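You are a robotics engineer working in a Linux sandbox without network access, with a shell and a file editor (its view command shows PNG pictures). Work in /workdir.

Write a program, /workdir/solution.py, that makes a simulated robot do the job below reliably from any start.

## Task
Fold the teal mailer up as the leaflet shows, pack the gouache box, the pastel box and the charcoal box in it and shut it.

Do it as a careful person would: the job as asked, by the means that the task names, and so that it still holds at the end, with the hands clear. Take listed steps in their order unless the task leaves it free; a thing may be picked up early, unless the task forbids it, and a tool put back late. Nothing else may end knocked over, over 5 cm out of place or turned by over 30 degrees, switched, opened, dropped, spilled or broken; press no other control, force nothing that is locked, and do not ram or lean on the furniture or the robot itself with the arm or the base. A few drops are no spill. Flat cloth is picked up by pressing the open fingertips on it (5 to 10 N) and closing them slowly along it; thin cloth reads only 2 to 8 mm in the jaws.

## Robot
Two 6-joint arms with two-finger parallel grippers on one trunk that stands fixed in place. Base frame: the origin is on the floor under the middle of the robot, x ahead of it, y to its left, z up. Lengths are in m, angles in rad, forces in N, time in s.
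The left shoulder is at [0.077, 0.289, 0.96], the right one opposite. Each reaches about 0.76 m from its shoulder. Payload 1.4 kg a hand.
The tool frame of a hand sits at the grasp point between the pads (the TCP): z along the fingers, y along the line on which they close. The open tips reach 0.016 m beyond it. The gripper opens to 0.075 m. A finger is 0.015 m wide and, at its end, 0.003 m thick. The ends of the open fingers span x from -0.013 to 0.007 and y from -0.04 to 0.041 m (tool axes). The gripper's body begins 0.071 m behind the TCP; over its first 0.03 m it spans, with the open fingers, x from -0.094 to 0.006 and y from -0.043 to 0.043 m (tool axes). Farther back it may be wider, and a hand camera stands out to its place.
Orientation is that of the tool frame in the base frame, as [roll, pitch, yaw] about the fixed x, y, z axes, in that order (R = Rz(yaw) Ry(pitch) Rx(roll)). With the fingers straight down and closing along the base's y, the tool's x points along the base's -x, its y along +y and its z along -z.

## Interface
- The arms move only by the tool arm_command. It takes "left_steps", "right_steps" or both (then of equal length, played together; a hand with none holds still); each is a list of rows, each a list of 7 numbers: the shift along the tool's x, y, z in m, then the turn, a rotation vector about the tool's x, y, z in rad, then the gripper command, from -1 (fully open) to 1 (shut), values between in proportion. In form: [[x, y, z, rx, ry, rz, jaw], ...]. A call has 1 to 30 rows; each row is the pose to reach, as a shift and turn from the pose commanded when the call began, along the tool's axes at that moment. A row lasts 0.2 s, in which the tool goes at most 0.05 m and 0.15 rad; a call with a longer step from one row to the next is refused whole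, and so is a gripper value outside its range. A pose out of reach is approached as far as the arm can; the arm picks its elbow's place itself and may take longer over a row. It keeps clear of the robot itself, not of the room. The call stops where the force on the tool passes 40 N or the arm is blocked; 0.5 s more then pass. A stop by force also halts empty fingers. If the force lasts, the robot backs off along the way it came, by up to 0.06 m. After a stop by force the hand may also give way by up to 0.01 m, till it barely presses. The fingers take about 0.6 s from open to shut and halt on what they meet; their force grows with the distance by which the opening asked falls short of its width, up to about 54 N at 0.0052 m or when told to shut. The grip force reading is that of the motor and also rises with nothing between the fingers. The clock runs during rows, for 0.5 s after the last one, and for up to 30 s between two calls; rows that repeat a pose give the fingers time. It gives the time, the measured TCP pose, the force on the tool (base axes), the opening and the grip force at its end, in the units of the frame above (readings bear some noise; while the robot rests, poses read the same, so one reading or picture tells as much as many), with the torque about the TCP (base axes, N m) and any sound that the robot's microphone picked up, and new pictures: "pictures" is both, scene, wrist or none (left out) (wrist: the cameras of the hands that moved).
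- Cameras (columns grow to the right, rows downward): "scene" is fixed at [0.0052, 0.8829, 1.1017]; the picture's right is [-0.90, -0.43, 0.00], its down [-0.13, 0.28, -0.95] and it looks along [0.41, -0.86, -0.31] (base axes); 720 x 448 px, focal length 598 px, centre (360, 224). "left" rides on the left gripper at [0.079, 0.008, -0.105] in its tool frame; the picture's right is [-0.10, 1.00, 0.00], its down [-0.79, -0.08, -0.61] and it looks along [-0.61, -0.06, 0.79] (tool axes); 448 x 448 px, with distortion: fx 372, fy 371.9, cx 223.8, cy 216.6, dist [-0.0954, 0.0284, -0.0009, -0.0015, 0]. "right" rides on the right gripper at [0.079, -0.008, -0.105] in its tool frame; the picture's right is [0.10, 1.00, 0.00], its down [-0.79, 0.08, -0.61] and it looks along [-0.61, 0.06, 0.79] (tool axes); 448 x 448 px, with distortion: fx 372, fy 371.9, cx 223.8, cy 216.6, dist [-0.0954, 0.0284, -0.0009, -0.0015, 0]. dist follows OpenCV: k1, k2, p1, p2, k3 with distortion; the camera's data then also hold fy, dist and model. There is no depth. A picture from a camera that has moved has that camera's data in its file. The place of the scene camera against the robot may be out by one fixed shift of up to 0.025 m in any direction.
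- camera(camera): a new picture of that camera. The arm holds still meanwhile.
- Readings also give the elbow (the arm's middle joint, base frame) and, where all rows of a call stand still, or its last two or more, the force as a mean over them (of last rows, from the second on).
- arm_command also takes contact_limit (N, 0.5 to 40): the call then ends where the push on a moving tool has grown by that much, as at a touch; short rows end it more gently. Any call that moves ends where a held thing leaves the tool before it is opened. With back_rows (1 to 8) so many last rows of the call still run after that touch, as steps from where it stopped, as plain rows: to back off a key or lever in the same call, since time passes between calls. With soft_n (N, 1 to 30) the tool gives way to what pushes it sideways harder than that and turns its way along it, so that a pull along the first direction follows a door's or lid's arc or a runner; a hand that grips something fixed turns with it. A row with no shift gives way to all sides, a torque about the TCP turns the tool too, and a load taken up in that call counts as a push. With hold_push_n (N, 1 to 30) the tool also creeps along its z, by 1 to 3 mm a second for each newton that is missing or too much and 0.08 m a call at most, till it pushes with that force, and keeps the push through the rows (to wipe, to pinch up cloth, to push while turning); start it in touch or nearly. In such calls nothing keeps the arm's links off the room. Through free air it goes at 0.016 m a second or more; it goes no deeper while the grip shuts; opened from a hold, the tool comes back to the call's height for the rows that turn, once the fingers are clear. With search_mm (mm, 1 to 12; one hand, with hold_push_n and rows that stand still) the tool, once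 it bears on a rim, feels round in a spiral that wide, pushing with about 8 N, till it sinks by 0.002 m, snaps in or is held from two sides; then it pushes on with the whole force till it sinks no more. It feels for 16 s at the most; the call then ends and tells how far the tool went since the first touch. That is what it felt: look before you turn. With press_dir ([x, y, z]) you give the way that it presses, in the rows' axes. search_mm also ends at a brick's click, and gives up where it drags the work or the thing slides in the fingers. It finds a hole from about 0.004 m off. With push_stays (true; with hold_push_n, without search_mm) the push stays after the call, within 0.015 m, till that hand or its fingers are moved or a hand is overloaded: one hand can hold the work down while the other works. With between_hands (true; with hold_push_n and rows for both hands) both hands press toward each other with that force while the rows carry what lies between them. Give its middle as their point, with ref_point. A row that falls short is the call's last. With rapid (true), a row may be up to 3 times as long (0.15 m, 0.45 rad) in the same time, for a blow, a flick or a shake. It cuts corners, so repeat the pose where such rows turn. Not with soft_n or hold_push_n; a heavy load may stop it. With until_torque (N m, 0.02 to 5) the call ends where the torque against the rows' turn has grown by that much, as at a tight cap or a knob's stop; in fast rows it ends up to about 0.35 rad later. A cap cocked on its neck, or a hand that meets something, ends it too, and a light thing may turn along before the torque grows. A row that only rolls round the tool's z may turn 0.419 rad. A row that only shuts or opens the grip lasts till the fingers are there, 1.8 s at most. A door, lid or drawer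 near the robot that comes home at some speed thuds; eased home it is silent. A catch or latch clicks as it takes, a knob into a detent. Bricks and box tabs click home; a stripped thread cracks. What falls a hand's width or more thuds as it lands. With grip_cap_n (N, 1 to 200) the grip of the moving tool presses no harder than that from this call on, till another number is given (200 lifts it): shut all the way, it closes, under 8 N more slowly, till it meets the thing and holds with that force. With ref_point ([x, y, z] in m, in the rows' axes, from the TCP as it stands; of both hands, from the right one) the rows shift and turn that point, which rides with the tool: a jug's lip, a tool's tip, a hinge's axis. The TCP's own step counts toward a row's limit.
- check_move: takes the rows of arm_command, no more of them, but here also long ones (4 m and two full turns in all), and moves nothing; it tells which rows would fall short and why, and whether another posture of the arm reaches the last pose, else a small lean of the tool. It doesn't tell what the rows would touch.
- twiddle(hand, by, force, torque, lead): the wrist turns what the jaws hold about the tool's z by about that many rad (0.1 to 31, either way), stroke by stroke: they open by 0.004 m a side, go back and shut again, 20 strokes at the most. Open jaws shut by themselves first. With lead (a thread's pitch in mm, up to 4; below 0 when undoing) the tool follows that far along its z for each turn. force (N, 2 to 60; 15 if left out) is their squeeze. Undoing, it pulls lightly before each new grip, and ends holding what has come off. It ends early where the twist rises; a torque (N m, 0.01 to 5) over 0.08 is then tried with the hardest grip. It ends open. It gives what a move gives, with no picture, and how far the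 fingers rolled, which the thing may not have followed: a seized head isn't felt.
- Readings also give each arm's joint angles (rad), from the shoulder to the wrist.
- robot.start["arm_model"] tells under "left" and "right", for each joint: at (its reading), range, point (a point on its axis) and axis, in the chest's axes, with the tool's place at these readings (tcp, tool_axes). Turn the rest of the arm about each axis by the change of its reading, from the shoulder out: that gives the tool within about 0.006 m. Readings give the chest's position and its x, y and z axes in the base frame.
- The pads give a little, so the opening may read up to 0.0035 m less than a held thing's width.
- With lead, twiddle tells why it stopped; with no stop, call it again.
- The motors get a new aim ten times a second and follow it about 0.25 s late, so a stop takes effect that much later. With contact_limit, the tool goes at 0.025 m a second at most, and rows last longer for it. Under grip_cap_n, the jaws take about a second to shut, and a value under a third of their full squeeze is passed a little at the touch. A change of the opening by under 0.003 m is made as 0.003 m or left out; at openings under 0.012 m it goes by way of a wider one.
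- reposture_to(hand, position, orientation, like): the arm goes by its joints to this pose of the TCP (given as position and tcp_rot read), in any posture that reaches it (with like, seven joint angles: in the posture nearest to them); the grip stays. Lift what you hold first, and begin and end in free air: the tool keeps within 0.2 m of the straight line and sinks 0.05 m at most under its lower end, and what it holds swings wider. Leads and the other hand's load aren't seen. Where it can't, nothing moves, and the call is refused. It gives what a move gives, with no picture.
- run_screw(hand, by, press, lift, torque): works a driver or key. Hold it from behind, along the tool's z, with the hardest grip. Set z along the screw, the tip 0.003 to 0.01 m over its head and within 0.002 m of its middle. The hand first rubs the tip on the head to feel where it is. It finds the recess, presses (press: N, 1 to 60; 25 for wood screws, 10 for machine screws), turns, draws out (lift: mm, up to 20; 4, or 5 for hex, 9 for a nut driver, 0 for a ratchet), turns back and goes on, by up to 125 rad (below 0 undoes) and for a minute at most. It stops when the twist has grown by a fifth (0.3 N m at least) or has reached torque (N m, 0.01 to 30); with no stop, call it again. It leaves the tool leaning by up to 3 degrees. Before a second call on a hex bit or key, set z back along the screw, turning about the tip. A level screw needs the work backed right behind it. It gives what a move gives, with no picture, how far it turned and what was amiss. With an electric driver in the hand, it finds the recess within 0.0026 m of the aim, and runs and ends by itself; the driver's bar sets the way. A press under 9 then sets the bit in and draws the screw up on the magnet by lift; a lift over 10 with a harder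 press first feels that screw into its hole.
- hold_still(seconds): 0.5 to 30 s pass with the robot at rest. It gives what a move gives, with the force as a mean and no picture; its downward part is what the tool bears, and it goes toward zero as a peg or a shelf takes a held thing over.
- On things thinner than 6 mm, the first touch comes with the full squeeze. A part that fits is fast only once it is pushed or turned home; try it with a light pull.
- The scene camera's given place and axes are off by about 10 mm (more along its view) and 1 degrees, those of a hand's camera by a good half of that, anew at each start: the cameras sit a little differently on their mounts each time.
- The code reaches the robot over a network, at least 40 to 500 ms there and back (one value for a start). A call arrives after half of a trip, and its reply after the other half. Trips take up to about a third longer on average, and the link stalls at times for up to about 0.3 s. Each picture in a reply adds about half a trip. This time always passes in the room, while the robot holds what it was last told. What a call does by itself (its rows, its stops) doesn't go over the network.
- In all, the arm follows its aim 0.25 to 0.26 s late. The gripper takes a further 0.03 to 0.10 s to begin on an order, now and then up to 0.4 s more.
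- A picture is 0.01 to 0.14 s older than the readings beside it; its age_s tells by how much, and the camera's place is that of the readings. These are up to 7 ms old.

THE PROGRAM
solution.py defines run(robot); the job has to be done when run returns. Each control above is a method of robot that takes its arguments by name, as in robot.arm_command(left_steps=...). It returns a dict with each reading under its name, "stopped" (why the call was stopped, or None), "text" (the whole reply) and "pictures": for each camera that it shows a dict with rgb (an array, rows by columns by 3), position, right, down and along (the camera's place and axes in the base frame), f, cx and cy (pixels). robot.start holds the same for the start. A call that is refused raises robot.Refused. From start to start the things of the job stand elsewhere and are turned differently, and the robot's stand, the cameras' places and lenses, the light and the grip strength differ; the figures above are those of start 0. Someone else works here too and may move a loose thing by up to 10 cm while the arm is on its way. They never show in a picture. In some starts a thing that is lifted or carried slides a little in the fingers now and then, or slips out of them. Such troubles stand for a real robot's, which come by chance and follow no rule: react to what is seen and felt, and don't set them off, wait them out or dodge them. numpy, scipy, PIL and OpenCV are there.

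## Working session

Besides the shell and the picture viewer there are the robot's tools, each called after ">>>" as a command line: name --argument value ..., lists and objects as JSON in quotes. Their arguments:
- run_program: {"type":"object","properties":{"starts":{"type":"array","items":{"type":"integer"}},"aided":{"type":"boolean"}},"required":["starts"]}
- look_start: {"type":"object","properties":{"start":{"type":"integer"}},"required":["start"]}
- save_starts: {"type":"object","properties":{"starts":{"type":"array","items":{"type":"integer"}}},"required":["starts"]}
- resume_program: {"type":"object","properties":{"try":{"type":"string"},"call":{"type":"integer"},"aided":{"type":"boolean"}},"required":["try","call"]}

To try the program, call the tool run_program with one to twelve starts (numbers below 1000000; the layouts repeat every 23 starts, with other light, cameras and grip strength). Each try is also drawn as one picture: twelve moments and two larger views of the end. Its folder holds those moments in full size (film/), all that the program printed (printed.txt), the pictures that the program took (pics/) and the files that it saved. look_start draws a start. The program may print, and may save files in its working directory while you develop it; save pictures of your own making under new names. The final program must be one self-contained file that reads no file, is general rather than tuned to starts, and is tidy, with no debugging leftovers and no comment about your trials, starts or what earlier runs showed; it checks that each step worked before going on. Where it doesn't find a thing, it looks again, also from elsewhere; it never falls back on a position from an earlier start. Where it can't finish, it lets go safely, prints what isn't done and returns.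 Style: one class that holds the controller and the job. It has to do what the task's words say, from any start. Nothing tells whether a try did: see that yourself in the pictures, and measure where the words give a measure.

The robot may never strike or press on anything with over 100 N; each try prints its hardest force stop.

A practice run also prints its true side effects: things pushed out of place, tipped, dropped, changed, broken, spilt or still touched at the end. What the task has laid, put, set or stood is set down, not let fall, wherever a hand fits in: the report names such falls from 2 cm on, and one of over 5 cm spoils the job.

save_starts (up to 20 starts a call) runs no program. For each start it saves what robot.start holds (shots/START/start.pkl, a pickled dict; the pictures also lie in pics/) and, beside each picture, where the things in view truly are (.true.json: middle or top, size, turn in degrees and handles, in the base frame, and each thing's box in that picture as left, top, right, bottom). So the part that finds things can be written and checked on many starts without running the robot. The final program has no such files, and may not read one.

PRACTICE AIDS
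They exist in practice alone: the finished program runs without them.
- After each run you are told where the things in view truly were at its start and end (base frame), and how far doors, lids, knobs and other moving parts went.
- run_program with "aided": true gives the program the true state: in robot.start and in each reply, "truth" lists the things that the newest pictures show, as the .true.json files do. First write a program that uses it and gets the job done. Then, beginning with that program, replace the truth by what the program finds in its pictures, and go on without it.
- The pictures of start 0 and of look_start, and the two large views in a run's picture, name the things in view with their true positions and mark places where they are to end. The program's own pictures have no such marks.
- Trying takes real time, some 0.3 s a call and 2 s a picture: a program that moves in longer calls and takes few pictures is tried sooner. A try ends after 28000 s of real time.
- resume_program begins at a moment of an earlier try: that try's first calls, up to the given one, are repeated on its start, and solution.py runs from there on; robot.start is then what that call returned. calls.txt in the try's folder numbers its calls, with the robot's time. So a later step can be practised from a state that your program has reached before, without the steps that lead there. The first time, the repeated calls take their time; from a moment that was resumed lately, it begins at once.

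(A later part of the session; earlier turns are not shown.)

```bash
cd /workdir && cat fin/50_state.py fin/52_move.py
```

```text
# ---------------------------------------------------------------- the controller and the job

# What is known is one Kalman state: both arms' errors, the mailer's pose and its crease angles.
ARM = {"left": slice(0, N_ERROR), "right": slice(N_ERROR, 2 * N_ERROR)}
POSE = slice(2 * N_ERROR, 2 * N_ERROR + 6)  # the mailer's x, y, lift, and its turns about x, y, z
PLACE = POSE.start + np.array([0, 1, 5])
ANGLE = {name: POSE.stop + i for i, name in enumerate(CREASES)}
N_STATE = POSE.stop + len(CREASES)
ANGLES = slice(POSE.stop, N_STATE)
SHOT_SPREAD = np.array([0.002] * 3 + [0.0006] * 3)  # the part of a camera's error that is new in each picture
LEVERS = np.r_[[2.0] * 3, [0.3] * 3, [0.06] * len(CREASES)]  # how much each part of the mailer's state matters
EAR_IN = 76  # degrees from which an ear does not hinder its side wall
BOX_LIKENESS = 0.62  # from which a box counts as seen
LEEWAY = 0.01  # that a box needs from the work
HOVER = 45  # mm over a box's place at which it is carried
NO_LOAD, LOAD_RADIUS = np.zeros((0, 3)), 0.012  # a load is a set of balls in tool axes
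EDGE_UP = 6  # degrees from which a finger gets under a flap
AMPLE = 0.025  # room that is not worth adding to
SURVEY = {  # places (mm), headings and leans from which the hands see the whole table
    "left": ((320, 300, 990, 100, -10), (400, 300, 1030, 40, 20), (240, 360, 1000, 0, 10), (260, 200, 990, 30, 15),
             (360, 200, 1000, -60, 10), (360, 100, 1030, -60, 20), (300, 100, 1000, -20, 35)),
    "right": ((280, -200, 990, -100, -10), (320, -200, 990, -60, 20), (280, -360, 1010, 20, 10),
              (400, -200, 1030, 0, 20), (400, -100, 1030, 20, 20), (360, -200, 1000, 60, 10), (300, -20, 990, 60, 15)),
}


class MailerJob:
    def __init__(self, robot):
        self.robot, self.reply = robot, dict(robot.start)
        self.command, self.aim, self.load = {}, {}, dict.fromkeys(HANDS, NO_LOAD)
        self.forget()
        self.boxes, self.last_view, self.random, self.surveys = {}, {}, np.random.default_rng(1), 0
        self.places, self.holds, self.useless, self.clicks = {}, {}, [], 0
        self.beneath, self.handled, self.parked, self.packed = {}, [], [], []
        self.finished, self.locked, self.presses, self.fixed, self.troubles = [], {}, {}, {}, 0

    # ------------------------------------------------------------ what is known

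    def forget(self):
        self.x = np.r_[ERROR_MEAN, ERROR_MEAN, np.zeros(N_STATE - POSE.start)]
        self.P = np.diag(np.r_[ERROR_SPREAD, ERROR_SPREAD, np.full(N_STATE - POSE.start, 1e-4)] ** 2)
        self.room = {"unknown": Block(np.array([0.5, 0, 0.5]), np.eye(3), np.array([1, 1, 0.44]))}
        for hand in HANDS:
            self.settle(hand)

    def assume(self, index, value, spread):
        self.x[index] = value
        self.P[index, :] = self.P[:, index] = 0
        self.P[index, index] = np.square(spread)

    def doubt(self, shift, turn_degrees, creases=0.0):
        """Allows for the mailer having slid and turned, and for its creases having given way, by about so much."""
        spread = np.r_[shift, shift, 0, 0, 0, turn_degrees * DEG, np.full(len(CREASES), creases * DEG)]
        self.P[POSE.start:, POSE.start:] += np.diag(spread ** 2)

    def expect(self, angles, spread):
        for name, degrees in angles.items():
            self.assume(ANGLE[name], degrees * DEG, spread * DEG)

    @contextmanager
    def bringing(self, angles, spread):
        """What to expect of some creases after the work within; if that is broken off, they are anywhere on the way."""
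        try:
            yield
        except RuntimeError:
            for name, degrees in angles.items():
                self.expect({name: (degrees + self.angle(name)) / 2}, abs(degrees - self.angle(name)) / 2 + spread / 2)
            raise
        self.expect(angles, spread)

    def loose(self):
        """Where in the state the creases are whose angles are hardly known."""
        return [n for n in ANGLE.values() if self.P[n, n] > (6 * DEG) ** 2]

    def angle(self, name):
        return self.x[ANGLE[name]] / DEG

    def mailer(self, x=None):
        """The mailer's origin and axes in the base frame."""
        px, py, lift, roll, pitch, yaw = (self.x if x is None else x)[POSE]
        return np.array([px, py, TABLE_Z + lift]), turn((roll, pitch, 0)) @ Rz(yaw)

    def true_pose(self, hand, p, R):
        error = error_terms(hand, p, R) @ self.x[ARM[hand]]
        return p + error[3:], turn(error[:3]) @ R

    def pose_to_read(self, hand, p, R):
        """The pose that a hand reads when it truly is at p, R."""
        read_p, read_R = p, R
        for _ in range(3):
            error = error_terms(hand, read_p, read_R) @ self.x[ARM[hand]]
            read_p, read_R = p - error[..., 3:], turn(-error[..., :3]) @ R
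        return read_p, read_R

    def camera(self, view, x=None, shot=0.0):
        error = view.terms @ (self.x if x is None else x)[ARM[view.hand]] + shot
        return view.place + error[3:], turn(error[:3]) @ view.axes

    # ------------------------------------------------------------ moving the hands

    def call(self, control, **arguments):
        try:
            reply = getattr(self.robot, control)(**arguments)
        except self.robot.Refused as refusal:
            raise NoWay(f"{control} was refused: {refusal}") from None
        self.reply.update(reply)
        self.clicks += str(reply.get("heard", "")).count("click")
        return reply

    def wait(self, seconds):
        self.call("hold_still", seconds=seconds)

    def read(self, hand):
        R = Rotation.from_euler("xyz", self.reply[hand + "_tcp_rot"]).as_matrix()
        return np.array(self.reply[hand + "_position"]), R

    def width(self, hand):
        return self.reply[hand + "_gripper_width"]

    def where(self, hand):
        """The key at which a hand truly is."""
        p, R = self.true_pose(hand, *self.read(hand))
        return Key(p + R @ TIP, R, self.width(hand), hand in self.aim and self.aim[hand].grip, np.zeros(3))

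    def settle(self, hand):
        """Takes the place where a hand has come to rest as its aim."""
        self.command[hand], self.aim[hand] = self.read(hand), self.where(hand)

    def order(self, hand, k):
        """The pose to command for a key, and the joints' room there; soft joints are sent on by what its force bends."""
        p, R = self.pose_to_read(hand, k.tip - k.R @ TIP, k.R)
        q, room = solve_arm(hand, p, R)
        if k.force.any():
            points, axes, _, _ = chain(hand, q)
            torque = (np.cross(axes, (p + R @ TIP)[..., None, :] - points) * k.force[..., None, :]).sum(-1)
            p, R = chain(hand, q + torque / STIFFNESS)[2:]
            room = np.minimum(room, solve_arm(hand, p, R)[1])
        return p, R, room

    def orders(self, hand, keys):
        """Keys with their poses, led in from the pose now commanded in steps that the robot accepts."""
        rows, (p0, R0) = [], self.command[hand]
        for k in keys:
            p1, R1, _ = self.order(hand, k)
            spin = turn_vector(R0.T @ R1)
            count = 1 + int(max(np.linalg.norm(p1 - p0) / 0.047, np.linalg.norm(spin) / 0.143))
            rows += [(k, p0 + (p1 - p0) * t, R0 @ turn(spin * t)) for t in np.arange(1, count + 1) / count]
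            p0, R0 = p1, R1
        return rows

    def steps(self, hand, rows):
        """As many of the first rows as one call takes, in the form that the robot wants."""
        (p0, R0), steps = self.command[hand], []
        for k, p, R in rows[:30]:
            spin, jaw = turn_vector(R0.T @ R), 1.0 if k.grip else 1 - 2 * max(k.width, 1.1 * MM) / OPENING
            if np.linalg.norm(spin) > 1.6:
                break
            steps.append([*map(float, R0.T @ (p - p0)), *map(float, spin), max(float(jaw), -1.0)])
        return steps

    def play(self, hand, keys, **options):
        """Takes a hand through keys, one a row; where it cannot press so hard, it goes on with less force."""
        rows, restarts = self.orders(hand, keys), 0
        while rows:
            steps = self.steps(hand, rows)
            force, done = max(np.linalg.norm(k.force) for k, _, _ in rows[:len(steps)]), 0
            laden = len(self.load[hand]) > 0
            if any("fall short" in name for name in self.robot.check_move(**{hand + "_steps": steps})):
                if force < 2:
                    raise NoWay(f"the {hand} hand cannot reach its aim")
                trouble, ease = "it cannot press there", 0.8
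            else:
                trouble = self.call("arm_command", **{hand + "_steps": steps}, **options)["stopped"]
                self.aim[hand], self.command[hand] = rows[len(steps) - 1][0], rows[len(steps) - 1][1:]
                if not trouble:
                    rows = rows[len(steps):]
                    continue
                # The robot takes card that slides along a finger for a thing that is lost, and a hard push for a block.
                ease = float(not laden) if "held thing left" in trouble else 0.8 * (force > 9)
                done = int((re.findall(r"row (\d+)", trouble) or [1])[0]) - 1
                self.command = {h: self.read(h) for h in HANDS}
                if ease and self.aim[OTHER[hand]].force.any():
                    self.play(OTHER[hand], [self.aim[OTHER[hand]]])
            restarts += 1
            if not ease or restarts > 9:
                self.aim = {h: self.where(h) for h in HANDS}
                raise RuntimeError(f"the {hand} hand was stopped: {trouble}")
            rows = self.orders(hand, [k._replace(force=k.force * ease) for k, _, _ in rows[done:]])

    def move(self, hand, *keys, speed=0.12, spin=0.55, hold=0, exact=False, **options):
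        """Goes straight from key to key; with `exact`, it then makes up for what friction has left over."""
        a, rows = self.aim[hand], []
        for b in keys:
            twist = turn_vector(a.R.T @ b.R)
            seconds = max(np.linalg.norm(b.tip - a.tip) / speed, np.linalg.norm(twist) / spin,
                          np.linalg.norm(b.force - a.force) / 25, 0.01)
            count = math.ceil(5 * seconds)
            for t in np.arange(1, count + 1) / count:
                width = b.width if a.grip else a.width + (b.width - a.width) * t
                rows.append(Key(a.tip + (b.tip - a.tip) * t, a.R @ turn(twist * t), width, b.grip,
                                a.force + (b.force - a.force) * t))
            a = b
        self.play(hand, rows + rows[-1:] * hold, **options)
        miss = a.tip - self.where(hand).tip
        if exact and 2 * MM < np.linalg.norm(miss) < 10 * MM:
            self.move(hand, a._replace(tip=a.tip + miss), speed=0.05)

    def land(self, hand, k, **options):
        """Goes softly to a key at which the fingers, or what they hold, press on something."""
        way = np.linalg.norm(k.tip - self.aim[hand].tip) + MM
        self.move(hand, k, speed=0.028 * way / (way + np.linalg.norm(k.force) / 350), **options)

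    def trace(self, hand, keys, speed=0.06):
        """Goes through keys against a load, adding the force that makes up for each step's lag."""
        extra = np.zeros(3)
        for k in keys:
            self.move(hand, k._replace(force=k.force + extra), speed=speed)
            lag = k.tip - self.where(hand).tip
            extra = np.clip(extra + 0.7 * stiffness_at(hand, joints_at(hand, k)[0], k.tip) @ lag, -12, 12)

    def clearance(self, hand, q, opening):
        """How much room an arm, with what it carries, has at these postures."""
        balls, radii = body_balls(hand, q, opening), BODY_RADII
        gap = (block_gap(PLATFORM, balls) - radii)[..., :-3].min(-1) - 0.01
        if len(self.load[hand]):
            p, R = chain(hand, q)[2:]
            balls = np.concatenate([balls, p[..., None, :] + self.load[hand] @ transposed(R)], -2)
            radii, gap = np.r_[radii, [LOAD_RADIUS] * len(self.load[hand])], np.minimum(gap, self.on_table(p))
        gaps = balls[..., 2] - TABLE_Z - 0.02
        origin, axes = self.mailer()
        for name, (R, t) in panel_frames(self.x[ANGLES]).items():
            gaps = np.minimum(gaps, panel_gap(name, ((balls - origin) @ axes - t) @ R))
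        for block in (*self.room.values(), *map(self.block_of, self.boxes)):
            gaps = np.minimum(gaps, block_gap(block, balls))
        gaps = np.minimum(gaps, least_gaps(balls, 0.015, self.arm_balls(OTHER[hand])[12:], BODY_RADII[12:]))
        return np.minimum(gap, (gaps - radii).min(-1))

    def arm_balls(self, hand):
        k = self.where(hand)
        return body_balls(hand, joints_at(hand, k)[0], k.width)

    def route(self, hand, start, goal, opening):
        """Postures between which an arm goes straight, by its joints, through free air."""
        weight, ends = np.array([0.4, 0.4, 0.35, 0.25, 0.2, 0.1]), np.array([start, goal])

        def room_at(q):
            in_joints = solve_arm(hand, *self.pose_to_read(hand, *chain(hand, q)[2:]))[1]
            return np.minimum(self.clearance(hand, q, opening), 0.4 * in_joints)

        def apart(a, b):
            return np.linalg.norm((a - b) * weight, axis=-1)

        def free(a, b):
            path = np.linspace(a, b, 2 + int(apart(a, b) / 0.015))
            needed = np.minimum((tight + 0.15 * apart(path[:, None], ends)).min(1), 0.025)
            return (room_at(path) >= needed).all()

        tight = room_at(ends) - 0.003
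        way, trees, random = [start, goal], ([[start]], [[goal]]), np.random.default_rng(1)
        for n in range(0 if free(start, goal) else 900):
            tree, other = trees[n % 2], trees[1 - n % 2]
            q = tree[random.integers(len(tree))][-1]
            q = q + random.normal(size=6) * 0.05 / weight + (other[0][0] - q) * random.uniform(0, 0.4)
            q = np.clip(q, Q_LOW + 0.15, Q_HIGH - 0.15)
            near, far = (min(branches, key=lambda branch: apart(branch[-1], q)) for branches in (tree, other))
            if free(near[-1], q):
                tree.append(near + [q])
                if free(far[-1], q):
                    way = (tree[-1] + far[::-1])[::1 - 2 * (n % 2)]
                    break
            if n == 899:
                raise NoWay(f"the {hand} hand finds no free way")
        short, i = [start], 0
        while i < len(way) - 1:
            i = next(j for j in range(len(way) - 1, i, -1) if j == i + 1 or free(way[i], way[j]))
            short.append(way[i])
        return short

    def travel(self, hand, goal):
        """Takes a hand to a key by a free way."""
        now = self.aim[hand]
        way = self.route(hand, joints_at(hand, now)[0], joints_at(hand, goal)[0], max(goal.width, now.width))
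        rows = []
        for a, b in zip(way, way[1:]):
            p, R = chain(hand, np.linspace(a, b, 21))[2:]
            spins = turn_vector(transposed(R[:-1]) @ R[1:])
            count = 1 + int(20 * max(np.linalg.norm(np.diff(p, axis=0), axis=1).max() / 0.035,
                                     np.linalg.norm(spins, axis=1).max() / 0.125))
            places = zip(*chain(hand, np.linspace(a, b, count + 1)[1:])[2:])
            rows += [goal._replace(tip=p + R @ TIP, R=R) for p, R in places]
        self.play(hand, rows)

    def park(self, hand):
        rest = key((250, 300 * SIDE[hand], 990), hand_axes(0, 10), 75)
        if np.linalg.norm(self.aim[hand].tip - rest.tip) > 0.01:
            self.travel(hand, rest)
```

```bash
cd /workdir && cat fin/70_fold.py fin/80_job.py
```

```text
    # ------------------------------------------------------------ folding

    def at(self, side, *keys):
        """Keys for a side of the mailer, in the base frame."""
        return [moved(k, *self.mailer()) for k in for_side(side, keys)]

    def in_mailer(self, k):
        origin, axes = self.mailer()
        return moved(k, -origin @ axes, axes.T)

    def take_hold(self, side, name):
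        """Holds the mailer with one hand, and puts it where the hand on the other side can work on it."""
        hand, (k, wall) = OTHER[side], HOLDS[name]
        if self.holds.get(hand) == name:
            return
        self.let_go(hand)
        if self.holds.get(side, "").startswith("front") and wall == "front":
            self.let_go(side)
        if side not in self.holds:
            self.park(side)
        _, crease, axis, _, _ = PANELS[wall]
        leaning = swung(k, crease / MM, axis * (self.angle(wall) - 90 if wall != "base" else 0))
        wide = opened(leaning, 30 if name in ("front rim", "side wall") else 40)
        self.travel(hand, *self.at(side, shifted(wide, 0, -40 * (wall == "back"), 100 - wide.tip[2] / MM)))
        if not self.holds:
            self.glance(hand)
        self.move(hand, *self.at(side, wide), hold=1, exact=True)
        self.move(hand, *self.at(side, leaning), hold=2, grip_cap_n=200)
        self.holds[hand] = name
        if not 0.3 < self.width(hand) / k.width < 2:
            raise RuntimeError(f"the {hand} hand has no hold on the {name}")
        if wall == "back":
            k = swung(k, crease / MM, axis * 4)
            self.move(hand, *self.at(side, k), speed=0.04)
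        self.move(hand, *self.at(side, bearing_down(k, 15 if wall == "back" else 9)), speed=0.04)
        if wall != "base":
            self.expect({wall: 90}, 4)

    def let_go(self, hand):
        if self.holds.pop(hand, None):
            k = opened(self.where(hand), 34)
            self.move(hand, k, hold=1, grip_cap_n=200)
            self.move(hand, k._replace(tip=k.tip * (1, 1, 0) + (TABLE_Z + 0.105) * UP))
            self.doubt(0.002, 1, 1)

    def make_room(self, stage, side, hold):
        """Carries the mailer to a better place, if it lies badly for a stage."""
        for _ in range(5):
            if not self.has_room(stage):
                grips = [(side, hold), (OTHER[side], hold)] + [(hand, "front middle") for hand in HANDS if not self.packed]
                free, grip = max(grips, key=lambda way: min(self.room_for_hold(*way), 0.012))
                self.take_hold(free, grip)
                self.let_go(free)
                self.carry(OTHER[free], self.places[stage], 2 if self.packed else 12)

    def get_ready(self, stage, side, hold):
        self.make_room(stage, side, hold)
        self.take_hold(side, hold)

    def hands_off(self):
        if self.holds:
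            for hand in HANDS:
                self.let_go(hand)
            self.park("left")
            self.look("right")

    def room_for_hold(self, side, name):
        k = HOLDS[name][0]
        if name == "side wall" and side == "right" and not self.locked.get("left"):
            return -1
        return min(self.room_for_arm(OTHER[side], k)[1] for k in self.at(side, bearing_down(k, 9), opened(shifted(k, 0, 0, 60), 40)))

    def bend(self, side, path, dwell=4.0):
        """Goes along a path with the fingers of one hand, and gives the crease time to take its set."""
        self.travel(side, *self.at(side, path.come[0]))
        self.move(side, *self.at(side, *path.come[1:]), speed=0.08)
        self.trace(side, self.at(side, *path.sweep))
        self.wait(dwell)
        self.move(side, *self.at(side, *path.leave))
        self.doubt(0.003, 1.5, 1)

    def pinch_up(self, name):
        """Lifts the edge of the flat front wall or tuck off the table, so that a finger gets under it."""
        hand, span, spots = ("right", 67, (-45, -25, 25, 45)) if name == "front" else ("left", 65, (0, -25, 25, -45, 45))

        def room_at(u):
            keys = self.at("right", *pinch_keys(name, u))
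            return min(0.012, self.on_table(keys[0].tip) - 0.045, *(self.room_for_arm(hand, k)[1] for k in keys))

        def go(*steps, **options):
            self.move(hand, *self.at("right", *(crease_pinch(name, spot, *step) for step in steps)), **options)

        spot = max(spots, key=room_at)
        self.park(OTHER[hand])
        self.travel(hand, *self.at("right", crease_pinch(name, spot, 40, -2.8, 75, 3)))
        self.glance(hand)
        go((10, -2.8, 75, 3), hold=1, exact=True)
        self.land(hand, *self.at("right", crease_pinch(name, spot, 3, -2.8, 75, 3, 8)))
        go((3, -2.8, span + 1, 0, 8), hold=1)
        go((3, -1.5, span, 0, 24))
        go((3, -1.5, span, 0, 24, True), hold=1, grip_cap_n=18)
        width = self.width(hand) / MM
        if width > span - 8:
            go(*((3, roll, width, 0, 24, True) for roll in (10, 20, 32)), spin=0.4)
        roll = 32 if width > span - 8 else 0
        go((3, roll, 75, 1, 10), hold=1, grip_cap_n=200)
        go((15, roll, 75, 1), (50, 0, 75))
        self.doubt(0.003, 1.5)
        self.expect({name: 10}, 8)
        self.look(hand)

    def plough(self, hand, path):
        """Slides a finger under a flap whose edge has been lifted."""
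        come = self.at("right", *path.come)
        self.travel(hand, come[0])
        self.move(hand, come[1])
        self.move(hand, come[2], speed=0.03, hold=1, exact=True)
        self.move(hand, come[3], speed=0.04)

    def raise_walls(self):
        """One hand ploughs the front wall over and holds it down, while the other does the same with the back wall."""
        front, back = front_wall_path(), back_wall_path()
        self.park("right")
        self.travel("left", *self.at("right", base_hold(50)))
        self.glance("left")
        self.move("left", *self.at("right", base_hold(12)))
        self.land("left", *self.at("right", base_hold(3, 20)))
        with self.bringing({"front": 120}, 45):
            self.plough("right", front)
            self.trace("right", self.at("right", *front.sweep))
            self.move("left", *self.at("right", shifted(base_hold(20), 0, 25, 0), shifted(base_hold(50), 0, 65, 0)))
        self.doubt(0.004, 2)
        self.expect(both_sides("front ear", angle=-10), 5.5)
        with self.bringing({"front": 84}, 12):
            self.look("left")
            if self.angle("front") > 100:
                self.raise_back_wall(back)
            self.move("right", *self.at("right", *front.leave), speed=0.1)
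        if self.angle("back") < 30:
            self.expect({"front": 60}, 30)
        self.doubt(0.004, 2)
        self.look("right")

    def raise_back_wall(self, path):
        with self.bringing({"back": 65}, 30):
            self.plough("left", path)
            self.move("left", *self.at("right", *path.come[4:]), speed=0.055)
            self.trace("left", self.at("right", *path.sweep[:5]))
            self.move("right", self.aim["right"]._replace(R=self.mailer()[1] @ hand_axes(0, 0, 73)))
            self.trace("left", self.at("right", *path.sweep[5:]))
            self.wait(5)
            self.move("left", *self.at("right", *path.leave), speed=0.1)
        self.expect({"lid": 0, "tuck": self.angle("tuck")}, 8)

    def fold_ears(self, side):
        self.get_ready(f"{side} ears", side, "front wall")
        paths = {f"{side} back ear": back_ear_path(self.angle("back")), f"{side} front ear": front_ear_path()}
        for name, path in paths.items():
            if self.angle(name) < EAR_IN:
                with self.bringing({name: 75}, 25):
                    self.bend(side, path)
                self.expect({"back": self.angle("back")}, 8)
        self.look(side)

    def lean_lid(self):
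        with self.bringing({"lid": -18}, 10):
            self.bend("right", lid_lean_path(), 3)
        self.look("right")

    def fold_side(self, side):
        """The holding hand tips the mailer, so that the other gets under the flap and rolls it into a double wall."""
        walls = [f"{side} {name}" for name in SIDE_WALL]
        holder, path = OTHER[side], side_path(curled=sum(map(self.angle, walls)) > 55)
        self.locked[side], self.presses[side] = False, 0
        before = self.where(holder).tip
        held, = for_side(side, [self.in_mailer(self.aim[holder])])
        self.travel(side, *self.at(side, path.come[0]))
        self.move(side, *self.at(side, shifted(path.come[1], 0, 0, 10)))
        self.move(side, *self.at(side, path.come[1]), speed=0.025, exact=True)
        if self.angle(walls[0]) < 30:
            self.move(holder, *self.at(side, shifted(swung(held, (-98, 0, 0), (0, -6, 0)), 0, 0, 1)), speed=0.06)
        self.move(side, *self.at(side, *path.come[2:]), speed=0.06)
        self.move(holder, *self.at(side, bearing_down(swung(held, held.tip / MM, (0, 3, 0)), 18)), speed=0.05)
        self.x[PLACE[:2]] += (self.where(holder).tip - before)[:2]
        with self.bringing(dict.fromkeys(walls, 75), 22):
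            self.trace(side, self.at(side, *path.sweep[:-6]))
            eased, = for_side(side, [self.in_mailer(self.where(holder))])
            if side == "right":  # pressed down, the back wall leans in far enough to catch the top of the side wall
                eased = swung(eased, PANELS["back"][1] / MM, (-3, 0, 0))
            self.move(holder, *self.at(side, eased), speed=0.05)
            self.trace(side, self.at(side, *path.sweep[-6:]))
            self.wipe_down(side)
        self.doubt(0.006, 4, 1)
        self.expect({f"{side} {name}": 90 for name in ("front ear", "back ear")}, 3)
        if self.locked[side]:
            self.expect(dict.fromkeys(walls, 88), 5)
        self.look(side)

    def wipe_down(self, side):
        """Squeezes the double wall, and strokes the inner wall down with a light grip, so that its tabs find their slots."""
        clicks = self.clicks
        for z, squeeze in ((15, 200), (25, 7)):
            self.move(side, *self.at(side, astride_side(z, 16, 93)), speed=0.03, grip_cap_n=200)
            self.move(side, *self.at(side, astride_side(z, 10, grip=True)), hold=5, grip_cap_n=squeeze)
            strokes = [pressing(astride_side(z, 10, grip=True), newtons) for z, newtons in ((z - 2, 4), (10, 7), (7, 9))]
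            self.move(side, *self.at(side, *strokes), speed=0.008, hold=2, grip_cap_n=6)
            self.move(side, *self.at(side, astride_side(10, 16, 93)), hold=1, grip_cap_n=200)
            self.locked[side] |= self.clicks > clicks
            if self.locked[side]:
                break
        self.move(side, *self.at(side, astride_side(20, 30), astride_side(100, 30)))

    def wipe_again(self, side):
        self.travel(side, *self.at(side, astride_side(100, 40, 90)))
        self.move(side, *self.at(side, astride_side(75, 40, 90)), exact=True)
        self.move(side, *self.at(side, astride_side(18, 36, 88)), speed=0.05)
        self.wipe_down(side)

    def press_side(self, side):
        """Presses on the top of the double wall till its tabs are fully home."""
        clicks = self.clicks
        self.travel(side, *self.at(side, on_side(100)))
        self.move(side, *self.at(side, on_side(76)), exact=True)
        self.move(side, *self.at(side, on_side(70, 4), on_side(70, 18)), speed=0.03, hold=3)
        self.move(side, *self.at(side, on_side(100)))
        self.presses[side] += 1
        self.locked[side] |= self.clicks > clicks or self.presses[side] > 2
        self.doubt(0.003, 1.5, 1)
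        self.expect({f"{side} {name}": 90 if self.locked[side] else 75 for name in SIDE_WALL}, 3 if self.locked[side] else 20)
        self.look(side)

    def fold_wing(self, side):
        self.get_ready(f"{side} wing", side, "front rim")
        with self.bringing({f"{side} wing": 78}, 28):
            self.bend(side, wing_path(self.angle("lid")))
        self.expect({"lid": self.angle("lid")}, 8)
        self.look(side)

    def fold_tuck(self):
        self.get_ready("tuck", "right", "front rim")
        come, sweep, leave = (self.at("right", *part) for part in tuck_path(self.angle("lid"), self.angle("tuck")))
        self.travel("right", come[0])
        self.move("right", come[1], exact=True)
        with self.bringing({"lid": -3}, 12), self.bringing({"tuck": 55}, 22):
            self.move("right", *come[2:4], speed=0.04)
            self.move("right", come[4], hold=2, grip_cap_n=200)
            self.move("right", *sweep, speed=0.06, spin=0.4)
            self.wait(4)
            self.move("right", *leave[:4], speed=0.06)
            self.wait(2)
            self.move("right", leave[4], speed=0.06)
            self.move("right", leave[5], hold=1)
            self.move("right", leave[6])
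        self.doubt(0.003, 1.5, 1)
        self.look("right")

    def shut(self):
        self.make_room("shutting", "right", "front rim")
        self.hands_off()
        come, sweep, leave = (self.at("right", *part) for part in shutting_path(self.angle("lid"), self.angle("tuck")))
        self.travel("right", come[0])
        self.glance("right")
        with self.bringing({"lid": 75}, 20), self.bringing({"tuck": 85}, 15):
            self.move("right", come[1], speed=0.05)
            self.trace("right", sweep, speed=0.05)
            self.move("right", *leave[:5], speed=0.05)
            self.wait(6)
            self.move("right", leave[5])
        self.doubt(0.006, 3)
        self.look("right")
    # ------------------------------------------------------------ the job

    def release(self, hand):
        """Frees a hand that is at work; a box in it is first lowered till it rests."""
        self.let_go(hand)
        k = self.where(hand)
        while k.grip and k.width > 0.025 and k.tip[2] > TABLE_Z + 0.01 and self.aim[hand].tip[2] > k.tip[2] - 0.012:
            self.move(hand, shifted(self.aim[hand], 0, 0, -8), speed=0.04)
            k = self.where(hand)
        if k.tip[2] < TABLE_Z + 0.1:
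            self.move(hand, k._replace(grip=False, width=min(k.width + 0.01, OPENING)), hold=1, grip_cap_n=200)
            self.move(hand, shifted(self.aim[hand], *(30 * UP - 40 * k.R[:, 2])), speed=0.06)

    def withdraw(self):
        """Lets go of whatever is held, and takes both hands clear."""
        for step in (self.release, self.park, self.park):
            for hand in HANDS:
                with suppress(RuntimeError):
                    step(hand)

    def until(self, what, done, step, tries=5):
        """Repeats a step till its result is seen; after any trouble the hands draw back and look anew."""
        for _ in range(tries * (what not in self.finished)):
            try:
                if self.troubles:
                    self.withdraw()
                    self.doubt(0.01, 4, 4 * min(self.troubles, 4))
                    self.look("right")
                if not done():
                    step()
                self.troubles = 0
                if done():
                    break
            except RuntimeError as trouble:
                print(f"{what}: {trouble}")
                self.troubles += 1
        if what not in self.finished:
            if not done():
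                raise RuntimeError(f"{what}: it does not come right")
            self.finished.append(what)

    def clear_table(self):
        if "clearing" in self.finished:
            return
        busy = swept(self.busy_points())
        try:
            self.until("clearing", lambda: not self.in_the_way(busy), lambda: self.clear_box(self.in_the_way(busy)[0], busy), 16)
        except RuntimeError:
            self.finished.append("clearing")
        self.parked = [self.block_of(name) for name in self.boxes if self.leeway_of(name, busy) > 0.004]

    def work_on_walls(self):
        if not self.has_room("walls") and self.angle("front") > 60:
            self.make_room("walls", "right", "front wall")
            self.hands_off()
        pushes = [] if self.has_room("walls") or self.angle("front") > 60 else self.plan_pushes(self.places["walls"])
        if pushes:
            self.push(*pushes[0])
        elif self.angle("front") < EDGE_UP:
            self.pinch_up("front")
        elif self.angle("tuck") + 4 * self.angle("back") < EDGE_UP:
            self.pinch_up("tuck")
        else:
            self.raise_walls()

    def ears_in(self, side, slack=0):
        return min(self.angle(f"{side} {end} ear") for end in ("front", "back")) > EAR_IN - slack

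    def side_stands(self, side):
        return self.angle(f"{side} outer") > 78

    def work_on_side(self, side):
        for ears in {side, "left"} if self.angle(f"{side} outer") < 25 else ():
            if not self.ears_in(ears, 6):
                return self.fold_ears(ears)
        if side == "left":
            self.get_ready("left side", "left", "side wall")
        elif self.holds.get("left") != "back ear":
            self.get_ready("right side", "left", "front wall")
            self.take_hold("right", "back ear")
        self.let_go(side)
        if self.angle("lid") > -10 and side == "right":
            return self.lean_lid()
        if not self.side_stands(side):
            self.fold_side(side)
        elif not self.locked[side]:
            self.wipe_again(side)
        if self.side_stands(side):
            self.press_side(side)

    def work_on_packing(self, name):
        self.make_room("packing", "left", "side wall")
        self.hands_off()
        self.parked = []
        self.pack(name)

    def side_done(self, side):
        if self.side_stands(side) and self.locked.get(side):
            self.fixed.update({f"{side} {name}": 90 for name in (*SIDE_WALL, "front ear", "back ear")})
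        return f"{side} outer" in self.fixed

    def steps_of_job(self):
        """In their order: the name of each step, the check of its result, the work on it, and how often that is tried."""
        def each(what, items, done, work, tries):
            return [(f"{item} {what}", partial(done, item), partial(work, item), tries) for item in items]

        return [("front and back walls", lambda: self.angle("front") > 70 and self.angle("back") > 55, self.work_on_walls, 24),
                *each("ears", HANDS[::-1], self.ears_in, self.fold_ears, 5),
                *each("side wall", HANDS[::-1], self.side_done, self.work_on_side, 9),
                *each("box", BOXES, self.packed.__contains__, self.work_on_packing, 10),
                *each("wing", HANDS, lambda side: self.angle(f"{side} wing") > 84, self.fold_wing, 5),
                ("tuck", lambda: self.angle("tuck") > 50 and self.angle("lid") > -12, self.fold_tuck, 5),
                ("lid", lambda: self.angle("lid") > 80, self.shut, 5)]

    def begin(self):
        for _ in range(3):
            try:
                return self.get_bearings()
            except RuntimeError as trouble:
                print(f"looking round: {trouble}")
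        raise RuntimeError("the work is not to be made out")

    def do(self):
        try:
            if not self.places:
                self.begin()
            self.clear_table()
            for step in self.steps_of_job():
                self.until(*step)
        except RuntimeError as trouble:
            print(f"{trouble}; not done:", ", ".join(what for what, *_ in self.steps_of_job() if what not in self.finished))
        finally:
            self.withdraw()
```

```bash
cd /workdir && cat fin/56_survey.py fin/57_room.py fin/58_look.py fin/60_plan.py fin/62_shift.py
```

```text
    def survey(self, hands):
        """Pictures of the whole table from high above it, each time from other places."""
        views, spread = [], np.array([25, 40, 0, 15, 5]) * min(self.surveys, 1)
        self.surveys += 1
        for hand in hands:
            self.park(OTHER[hand])
            for x, y, z, heading, lean in SURVEY[hand] + spread * self.random.uniform(-1, 1, (len(SURVEY[hand]), 5)):
                k = key((x, y, z), hand_axes(heading, lean), 75)
                q, room = joints_at(hand, k)
                if room > 0.05 and self.clearance(hand, q, k.width) > 0:
                    self.travel(hand, k)
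                    views.append(self.snap(hand))
        return views

    def calibration_poses(self, hand, count):
        """Varied poses from which a hand sees the blank."""
        centre, random, keys = self.mailer()[0], np.random.default_rng(1), []
        for _ in range(20000):
            tip = centre + random.uniform((-0.16, -0.17, 0.04), (0.08, 0.17, 0.17))
            R = hand_axes(*random.uniform((-97, -23, -35), (97, 35, 35)))
            eye, sight = tip + R @ (0.073, 0, -0.12), R @ (-0.61, 0, 0.79)
            if sight[2] > -0.55 or eye[0] < 0.24 or eye[2] < 0.88 or tip[0] < 0.25:
                continue
            k = key(tip / MM, R, 75)
            q, room = joints_at(hand, k)
            aimed = np.linalg.norm(eye + sight * (centre[2] - eye[2]) / sight[2] - centre) < 0.1
            if aimed and room > 0.2 and self.clearance(hand, q, k.width) > 0.015:
                keys.append((q[5], k))
            if len(keys) == count:
                break
        return [k for _, k in sorted(keys, key=lambda pair: pair[0])]

    def learn_from(self, view):
        found = self.fit([view], self.search([view]), (60, 40, 25, 15, 9, 5, 3, 3))
        if len(found.matched) > 25:
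            self.x, self.P = found.x, found.P

    def calibrate(self, count):
        """Learns both arms' errors from close pictures of the flat blank."""
        views = []
        for hand in HANDS[::-1]:
            self.park(OTHER[hand])
            for k in self.calibration_poses(hand, count):
                self.travel(hand, k)
                views.append(self.snap(hand))
                self.learn_from(views[-1])
        return views

    def get_bearings(self):
        """Finds the blank, the room and the boxes, and learns how the hands lie off their readings."""
        self.forget()
        for hand in HANDS:
            self.move(hand, opened(shifted(self.aim[hand], 0, 0, max(0, 990 - self.aim[hand].tip[2] / MM)), 75))
        views = self.survey(HANDS)
        place, score = self.find_blank(views)
        if score < 0.3:
            raise RuntimeError("the mailer is not to be seen")
        self.assume(PLACE, place, (0.02, 0.02, 0.08))
        for hand in HANDS:
            self.see_fingertips([view for view in views if view.hand == hand])
        for view in views:
            self.mask_arms(view)
        cover = np.array([self.outline_scores(view, self.x[None])[0][0] for view in views])
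        for n in np.argsort(-cover)[:(cover > 100).sum()]:
            self.learn_from(views[n])
        self.map_room(views, 0.015)
        close = self.calibrate(9)
        for hand in HANDS:
            own = [view for view in close if view.hand == hand]
            if not own or sum(self.evidence(own, self.fit(own, self.x, (5, 3)))) < 1.2:
                raise RuntimeError("the pictures of the blank do not agree")
        self.map_room(views + close, 0)
        self.P -= self.P[:, PLACE] @ np.linalg.solve(self.P[np.ix_(PLACE, PLACE)] + 1e-8 * np.eye(3), self.P[PLACE])
        self.note_boxes(views + close)
        self.places = {name: self.best_place(*list(STAGES)[n:n + (3 if 0 < n < 8 else 1)]) for n, name in enumerate(STAGES)}

    def find_leaflet(self, views):
        """The middle of the leaflet's foot and its turn, from its teal drawings."""
        marks, weights = leaflet_marks()
        step, slices = 0.01, {}
        for height in set(marks[:, 2]):
            found = [self.rectify(view, view.teal, table_grid(step, TABLE_Z + height)) for view in views]
            count = sum(seen for _, seen in found)
            slices[height] = sum(seen * np.clip(teal, 0, 0.3) for teal, seen in found) / (count + 0.3)
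        best, grid = (-1.0, None), table_grid(step)
        for yaw in np.arange(-170, -9, 4) * DEG:
            cells = np.round(marks @ Rz(yaw).T / step).astype(int)
            score = sum(w * np.roll(slices[z], -cell[:2], (0, 1)) for w, z, cell in zip(weights, marks[:, 2], cells))
            score = score * (grid @ Rz(yaw)[:, 1] > LEAFLET_TO_EDGE + 0.08)
            at = np.unravel_index(score.argmax(), score.shape)
            best = max(best, (score[at], (*grid[at][:2], yaw)))
        trials = np.array(best[1]) + np.random.default_rng(1).normal(size=(600, 3)) * (0.01, 0.01, 0.04)
        points = np.c_[trials[:, :2], np.full(len(trials), TABLE_Z)][:, None] + marks @ about(2, -trials[:, 2])
        found = [self.rectify(view, view.teal, points) for view in views]
        teal = sum(seen * np.clip(teal, 0, 0.3) for teal, seen in found) / (sum(seen for _, seen in found) + 0.3)
        if best[0] < 0.06:
            raise RuntimeError("the leaflet is not to be seen")
        return trials[np.argsort(teal @ weights)[-25:]].mean(0)

    def map_room(self, views, margin):
        """Finds the leaflet, the table's edges, the parapet round it and the things on its far part."""
        x, y, yaw = self.find_leaflet(views)
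        foot, axes, step = np.array([x, y, TABLE_Z]), Rz(yaw), 5 * MM
        a, b = np.meshgrid(np.arange(-1.0, 0.5, step), np.arange(0.02 - LEAFLET_TO_EDGE, -0.02, step), indexing="ij")
        grid = foot + np.stack([a, b, np.full_like(a, 0.01)], -1) @ axes.T
        found = [self.rectify(view, opponents(view.rgb)[..., 1:], grid) for view in views]
        colour = np.ma.median(np.ma.array([c for c, _ in found], mask=[np.dstack([~s, ~s]) for _, s in found]), 0)
        colour = (colour - np.ma.median(colour[np.abs(a) < 0.2], 0)).filled(0)
        warmth = np.median(colour.sum(2), 1)
        rise = np.convolve(warmth, [1] * 6 + [-1] * 6, "same")
        end = a[np.where((a[:, 0] > LEAFLET_WIDTH / 2 - 0.03) & (a[:, 0] < 0.42), rise, -9).argmax(), 0]
        origin, mailer_axes = self.mailer()
        blank = np.min([panel_gap(name, (grid - origin) @ mailer_axes) for name in PANELS], 0) < 0.025 + margin
        gaudy = (np.linalg.norm(colour, axis=2) > 0.3) & ~blank & (grid[..., 0] > PLATFORM.half[0] + 0.04)
        gaudy = cv2.erode((gaudy & (grid[..., 1] > origin[1])).astype(np.uint8), np.ones((3, 3)))
        others = a[gaudy > 0].max() + 0.012 if gaudy.any() else a.min()

        def block(low, high):
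            low, high = np.array(low) - margin, np.array(high) + margin
            return Block(foot + axes @ (low + high) / 2, axes, (high - low) / 2)

        tilted, half = axes @ Rx(-LEAFLET_LEAN), np.array([LEAFLET_WIDTH, 0.1, LEAFLET_HEIGHT]) / 2
        self.table = block((others, -LEAFLET_TO_EDGE, 0), (end, 0.22, 0))
        self.room = {"leaflet": Block(foot + tilted @ (half * (0, 1, 1)), tilted, half + margin + 0.005),
                     "stand": block((-half[0], 0.1, -0.1), (half[0], 0.3, 0.14)),
                     "back parapet": block((-2, 0.193, -1), (1, 1, PARAPET_TOP - TABLE_Z)),
                     "end parapet": block((end, -2, -1), (1, 1, PARAPET_TOP - TABLE_Z)),
                     "lip": block((end - PARAPET_LIP, -2, PARAPET_TOP - TABLE_Z - 0.04), (1, 1, PARAPET_TOP - TABLE_Z)),
                     "other things": block((-2, -LEAFLET_TO_EDGE, -0.1), (others, 0.03, 0.028))}

    def match_box(self, view, name, around, reach, yaws, step, height):
        """The best likeness, and the place and turn that give it, of a box within reach of a point."""
        distance = np.linalg.norm(view.place - (*around, TABLE_Z))
        image = opponents(cv2.GaussianBlur(view.rgb, (0, 0), max(0.4 * step, 0.7 * MM) * view.focal[0] / distance))
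        template, best = box_template(name, step), (0.0, (*around, 0.0))
        counts = np.array(template.shape[:2]) + 2 * int(reach / step)
        flat = np.stack(np.meshgrid(*[(np.arange(n) - (n - 1) / 2) * step for n in counts], [0.0], indexing="ij"), -1)
        for yaw in yaws:
            grid = (*around, TABLE_Z + height) + flat[:, :, 0] @ Rz(yaw).T
            score = likeness(*self.rectify(view, image, grid), template, max(2, round(4 * MM / step)))
            at = np.unravel_index(score.argmax(), score.shape)
            middle = (grid[at] + grid[at[0] + template.shape[0] - 1, at[1] + template.shape[1] - 1]) / 2
            best = max(best, (score[at], (*middle[:2], yaw)))
        return best

    def see_box(self, view, name, around, reach, level=0.0):
        """Searches a picture for a box, coarsely and then finely."""
        height = level + BOXES[name][0][2] * MM
        score, place = self.match_box(view, name, around, reach, np.arange(0, 360, 6) * DEG, 2.5 * MM, height)
        if score > 0.3:
            yaws = place[2] + np.arange(-6, 6.1, 1.5) * DEG
            score, place = self.match_box(view, name, place[:2], 9 * MM, yaws, 1 * MM, height)
        return score, np.array(place)

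    def find_boxes(self, views, names):
        """Looks for boxes all over the part of the table that each picture shows."""
        grid, sightings = table_grid(0.02), {name: [] for name in names}
        for view in sorted(views, key=lambda view: view.place[1]):
            seen = self.rectify(view, view.light, grid)[1] & (block_gap(self.table, grid) < 0.02)
            seen &= np.linalg.norm(grid - view.place, axis=-1) < 0.62
            if seen.sum() > 20:
                centre, reach = cv2.minEnclosingCircle(grid[seen][:, :2].astype(np.float32))
                for name in (name for name in names if all(score < 0.78 for score, _ in sightings[name])):
                    score, place = self.see_box(view, name, centre, reach)
                    if block_gap(self.table, box_block(name, place).centre) < 0.03:
                        sightings[name].append((score, place))
        return sightings

    def viewpoints(self, hand, target, count, distances=(0.24, 0.42)):
        """Keys, with the fingers open, from which a hand's camera has a point well in its picture."""
        R = hand_axes(*self.random.uniform((-180, -25, -55), (180, 55, 55), (8000, 3)).T)
        sight = R @ SIGHT
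        eye = target - sight * self.random.uniform(*distances, (len(R), 1))
        keys = key((eye + R @ (TIP - EYE)) / MM, R, 75)
        q, room = joints_at(hand, keys)
        fit = np.flatnonzero((room > 0.2) & (sight[:, 2] < -0.3) & (eye[:, 0] > 0.2))[:6 * count]
        fit = fit[self.clearance(hand, q[fit], OPENING) > 0.03][:count]
        return [keys._replace(tip=keys.tip[n], R=R[n]) for n in fit]

    def gain_from(self, view, known):
        """By how much a picture would lessen the doubt about where the mailer's edges are, in square metres."""
        P, gain = block_diag(known.P, np.diag(SHOT_SPREAD ** 2)), 0.0
        spread = np.sqrt(known.P.diagonal()) * (np.arange(N_STATE) >= ANGLES.start)
        for x in (known.x - 0.7 * spread, known.x + 0.7 * spread):
            px, _, H, _ = self.expected_edges(view, x)
            if len(px):
                H = H[(np.abs(px - view.size / 2) < view.size / 2 - 25).all(1) & ~self.behind_arms(view, px)]
                after = np.linalg.solve(np.eye(len(P)) + P @ H.T @ H / 8 ** 2, P)
                gain += (P - after).diagonal()[POSE.start:N_STATE] @ LEVERS ** 2 / 2
        return gain

    def go_to_see(self, hand, known, worth):
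        """Takes a hand to where its camera tells most about the mailer, if that is worth the way."""
        origin, axes = self.mailer(known.x)
        middles = np.array([corners.mean(0) for corners in np.split(panel_corners(known.x[ANGLES]), CORNER_ENDS)])
        doubts = known.P.diagonal()[ANGLES] + 1e-6
        doubtful = middles[1 + self.random.choice(len(doubts), 5, p=doubts / doubts.sum())]
        camera = SimpleNamespace(**{**vars(self.last_view[hand]), "opening": OPENING, "other_arm": self.arm_balls(OTHER[hand])})
        whole, options = known.P.diagonal()[POSE.start:] @ LEVERS ** 2, []
        for target in (middles.mean(0), *(0.75 * doubtful + 0.25 * middles.mean(0))):
            for k in self.viewpoints(hand, origin + axes @ target, 8):
                gain = self.gain_from(view_from(camera, *self.order(hand, k)[:2]), known)
                way = np.abs(joints_at(hand, k)[0] - joints_at(hand, self.aim[hand])[0]).max()
                if gain > worth:
                    options.append(((whole - gain) * (1 + 0.05 * way), k))
        for _, k in sorted(options, key=lambda option: option[0])[:4]:
            try:
                self.travel(hand, k)
                return True
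            except NoWay:
                continue
        return False

    def evidence(self, views, found):
        """The share of the expected edges that a fit has found, and the share of the teal that its outline covers."""
        inside, teal = np.sum([np.hstack(self.outline_scores(view, found.x[None])) for view in views], 0)
        return len(found.matched) / max(len(found.expected), 60), inside / max(teal, 200)

    def look(self, hand, least=2):
        """Finds the mailer's place and creases anew with a free hand; where they don't fit, it searches more widely."""
        for attempt in range(3):
            self.expect(self.fixed, 2)
            views, known = [], self
            while len(views) < 5 and self.go_to_see(hand, known, 0 if len(views) < least + attempt else (6 * MM) ** 2):
                views.append(self.snap(hand))
                known = self.make_out(views)
            edges, cover = self.evidence(views, known) if views else (0, 0)
            if edges > 0.2 and edges + cover > 1 - 0.1 * attempt:
                self.x, self.P = known.x, known.P
                return
            self.doubt(0.05, 15, 4 + 8 * attempt)
        raise RuntimeError("the mailer is not to be made out")

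    def glance(self, hand):
        """Checks, from where a hand hovers, that nobody has moved the mailer."""
        views = [self.snap(hand)]
        found = self.fit(views, self.x, (15, 9, 5, 3))
        edges, cover = self.evidence(views, found)
        if len(found.expected) > 25 and edges < 0.15 and cover < 0.7:
            self.doubt(0.04, 10)
            raise RuntimeError("the mailer has been moved")

    # ------------------------------------------------------------ finding room

    def room_for(self, points, radii=0.0):
        """The least gap between balls and the things that are to stay where they are."""
        return np.min([(block_gap(block, points) - radii).min(-1) for block in (*self.room.values(), *self.parked)], 0)

    def on_table(self, points):
        """How far points are within the table's edges."""
        return (self.table.half - np.abs((points - self.table.centre) @ self.table.axes))[..., :2].min(-1)

    def room_for_mailer(self, shape, places):
        origin, axes = placed(places)
        points = origin[:, None] + rim(shape) @ transposed(axes)
        gap = np.minimum(self.room_for(points), block_gap(PLATFORM, points).min(-1))
        return np.minimum(gap, self.on_table(points[:, :4]).min(-1) + 0.01)

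    def room_for_arm(self, hand, k):
        """An arm's balls at keys, and its least room: to the things round it, and in its joints at 0.1 m a radian."""
        p, R, room = self.order(hand, k)
        balls, sent = (body_balls(hand, q, k.width) for q in (joints_at(hand, k)[0], solve_arm(hand, p, R)[0]))
        gap = np.minimum(self.room_for(balls[..., OUTER_BALLS, :], BODY_RADII[OUTER_BALLS]),
                         (block_gap(PLATFORM, sent[..., 60:-3, :]) - BODY_RADII[60:-3]).min(-1) - 0.014)
        return balls, np.minimum(gap, 0.1 * room)

    def room_for_stage(self, stage, places):
        """The least room that the mailer and the arms have in a stage, with the mailer at each of many places."""
        room = self.room_for_mailer(stage.shape, places)
        for move in stage.moves:
            arms = {hand: [] for hand in HANDS}
            for hand, keys in move.items():
                for k in keys:
                    balls, gap = self.room_for_arm(hand, moved(k, *placed(places)))
                    for other in arms[OTHER[hand]]:
                        for a, b in ((balls, other), (other, balls)):
                            apart = least_gaps(a[:, -10:], BODY_RADII[-10:], b[:, 70:], BODY_RADII[70:])
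                            gap = np.minimum(gap, apart.min(-1) - 0.022)
                    arms[hand].append(balls)
                    room = np.minimum(room, gap)
        return room

    def best_place(self, *names):
        """The place for the mailer with most room for a stage and, where that costs little, for the next ones."""
        random, best = np.random.default_rng(1), np.array([STAGES[names[0]].place])
        for count, spread in ((250, 1.0), (100, 0.4), (80, 0.15)):
            moves = random.normal(size=(count, 3)) * (0.035, 0.07, 14 * DEG) * spread
            places = np.r_[best, best[random.integers(len(best), size=count)] + moves]
            rooms = np.minimum([self.room_for_stage(STAGES[name], places) for name in names], AMPLE)
            score = rooms[0] + 0.3 * rooms[1:].sum(0) - 0.01 * place_distance(places, STAGES[names[0]].place)
            best = places[np.argsort(-score)[:6]]
        return best[0]

    # ------------------------------------------------------------ moving the mailer

    def plan_pushes(self, goal):
        """Pushes that take the flat blank toward a place: for each the hand, its twist, its way and the blank's way."""
        grid, pushers = table_grid(0.015), [(hand, twist) for twist in (0, -70, 70) for hand in HANDS]
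        reach = [np.minimum(self.room_for_arm(hand, pusher(hand, twist, grid))[1], self.on_table(grid)).astype(np.float32)
                 for hand, twist in pushers]
        least = min(self.room_for_mailer({}, self.x[None, PLACE])[0] - 0.006, 0.002)
        beam, best = [(0.0, self.x[PLACE], [])], (3 * place_distance(self.x[PLACE], goal) + 0.012, [])
        for _ in range(7):
            options = []
            for cost, place, plan in beam:
                places, tips = pushed(place)
                cells, rooms = (tips - grid[0, 0])[..., 1::-1] / 0.015, []
                for (hand, twist), room in zip(pushers, reach):
                    distance = from_base(hand, tips)[0]
                    digs_in = (distance > 0.47) & (distance[:, 1:2] - distance[:, :1] > 0.01)
                    if twist:
                        digs_in |= (pusher(hand, twist, tips).R[..., 0] * unit(np.gradient(tips, axis=1))).sum(-1) > 0.45
                    rooms.append(np.where(digs_in, -1, np.minimum(sample(room, cells), AMPLE - 0.005 * bool(twist))))
                rooms = np.minimum.accumulate(rooms, 2)
                usable, room = rooms.max(0) > 0.008, np.full(tips.shape[:2], -1.0)
                usable[self.useless] = False
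                room[usable] = self.room_for_mailer({}, places[usable])
                for n, m in np.argwhere(np.minimum.accumulate(room, 1)[:, 1:] > least) + (0, 1):
                    tight = max(0.015 - room[n, m], 0) + max(0.02 - rooms[:, n, m].max(), 0)
                    step = (*pushers[rooms[:, n, m].argmax()], tips[n, :m + 1], places[n, :m + 1], n)
                    options.append((cost + 0.03 + 0.3 * PUSH_STEPS[m] + 1.5 * tight, places[n, m], plan + [step]))
            beam = []
            for option in sorted(options, key=lambda option: option[0] + 1.5 * place_distance(option[1], goal))[:600]:
                if len(beam) < 14 and all(place_distance(option[1], other[1]) > 0.025 for other in beam):
                    beam.append(option)
                    best = min(best, (option[0] + 3 * place_distance(option[1], goal), option[2]), key=lambda pair: pair[0])
            beam = [option for option in beam if option[0] + 0.04 < best[0]]
        return best[1]

    def stroke(self, hand, twist, tips, newtons):
        """Sets the shut fingers down at the first of some points, and draws them through the others."""
        start, *keys = (pusher(hand, twist, tip) for tip in tips)
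        self.park(OTHER[hand])
        self.travel(hand, shifted(start, 0, 0, 40))
        self.move(hand, shifted(start, 0, 0, 8), exact=True)
        self.land(hand, pressing(start, newtons))
        forces = newtons * (0.5 * unit(np.diff(tips, axis=0)) - UP)
        self.move(hand, *(k._replace(force=force) for k, force in zip(keys, forces)), speed=0.06)
        self.move(hand, shifted(self.where(hand), 0, 0, 50))

    def push(self, hand, twist, tips, places, option):
        """Pushes or drags the flat blank, and looks where it got to; a push that does little is not tried again."""
        way = np.linalg.norm(tips[-1] - tips[0])
        self.useless.append(option)
        self.stroke(hand, twist, tips, 5 if PUSH_SLIPS[option].any() else 3)
        self.x[PLACE] = places[-1]
        self.doubt(0.005 + 0.12 * way, 2 + 45 * way)
        self.look(hand, 1)
        if place_distance(self.x[PLACE], places[0]) > 0.4 * place_distance(places[-1], places[0]):
            self.useless.pop()

    def plan_carry(self, hand, held, shape, start, goal):
        """Places that the mailer passes on the roomiest way to a goal, held at a key."""
        line = np.linspace(start, goal, 4 + int(place_distance(start, goal) / 0.012))
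        offsets = np.stack(np.meshgrid(np.arange(-6, 5), np.arange(-6, 11), 0), -1).reshape(-1, 3) * 0.018
        strides = np.linalg.norm(offsets[:, None] - offsets, axis=-1)
        strides, home = np.where(strides < 0.03, strides, np.inf), np.linalg.norm(offsets, axis=1).argmin()
        costs, before = strides[home], []
        for place in line[1:-1]:
            room = np.minimum(self.room_for_mailer(shape, place + offsets),
                              self.room_for_arm(hand, moved(held, *placed(place + offsets)))[1] + 0.01)
            onward = (costs + 0.3 * np.exp(-np.maximum(room, -0.1) / 0.008))[:, None] + strides
            costs, before = onward.min(0), [onward.argmin(0)] + before
        cells = [home]
        for best in before:
            cells.append(best[cells[-1]])
        return line + offsets[[home] + cells[::-1]]

    def carry(self, hand, goal, lift):
        """Moves the mailer with the hand that holds it, whose camera tells if it slips; the other one looks at the end."""
        held, width, seen, slipped = self.in_mailer(self.aim[hand]), self.width(hand), None, False
        way = self.plan_carry(hand, held, self.x[ANGLES], self.x[PLACE], goal)
        self.park(OTHER[hand])
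        for leg in (way[:1], *np.array_split(way[1:], math.ceil(len(way) / 4))):
            self.move(hand, *(moved(shifted(held, 0, 0, lift), *placed(place)) for place in leg), speed=0.07, spin=0.4)
            teal, self.x[PLACE] = self.snap(hand).teal > 0.3, leg[-1]
            slipped = seen is not None and (self.change(teal, seen) > 0.13 or abs(self.width(hand) - width) > 1.5 * MM)
            seen = teal
            if slipped:
                break
        self.move(hand, moved(held, *placed(self.x[PLACE])), speed=0.03)
        self.doubt(0.008, 4, 2)
        if not slipped:
            self.look(OTHER[hand])
        now = self.in_mailer(self.aim[hand])
        if slipped or np.linalg.norm(now.tip - held.tip) > 0.015 or np.linalg.norm(turn_vector(now.R.T @ held.R)) > 0.15:
            self.let_go(hand)
            self.doubt(0.03 if slipped else 0.005, 10 if slipped else 3, 5)
            self.look(OTHER[hand])

    def change(self, teal, seen):
        return (teal ^ seen).sum() / max((teal | seen).sum(), 1)

    def has_room(self, name):
        """Whether the mailer lies well enough for a stage."""
        here, there = self.room_for_stage(STAGES[name], np.array([self.x[PLACE], self.places[name]]))
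        return here > min(0.012, there - 0.006)
```

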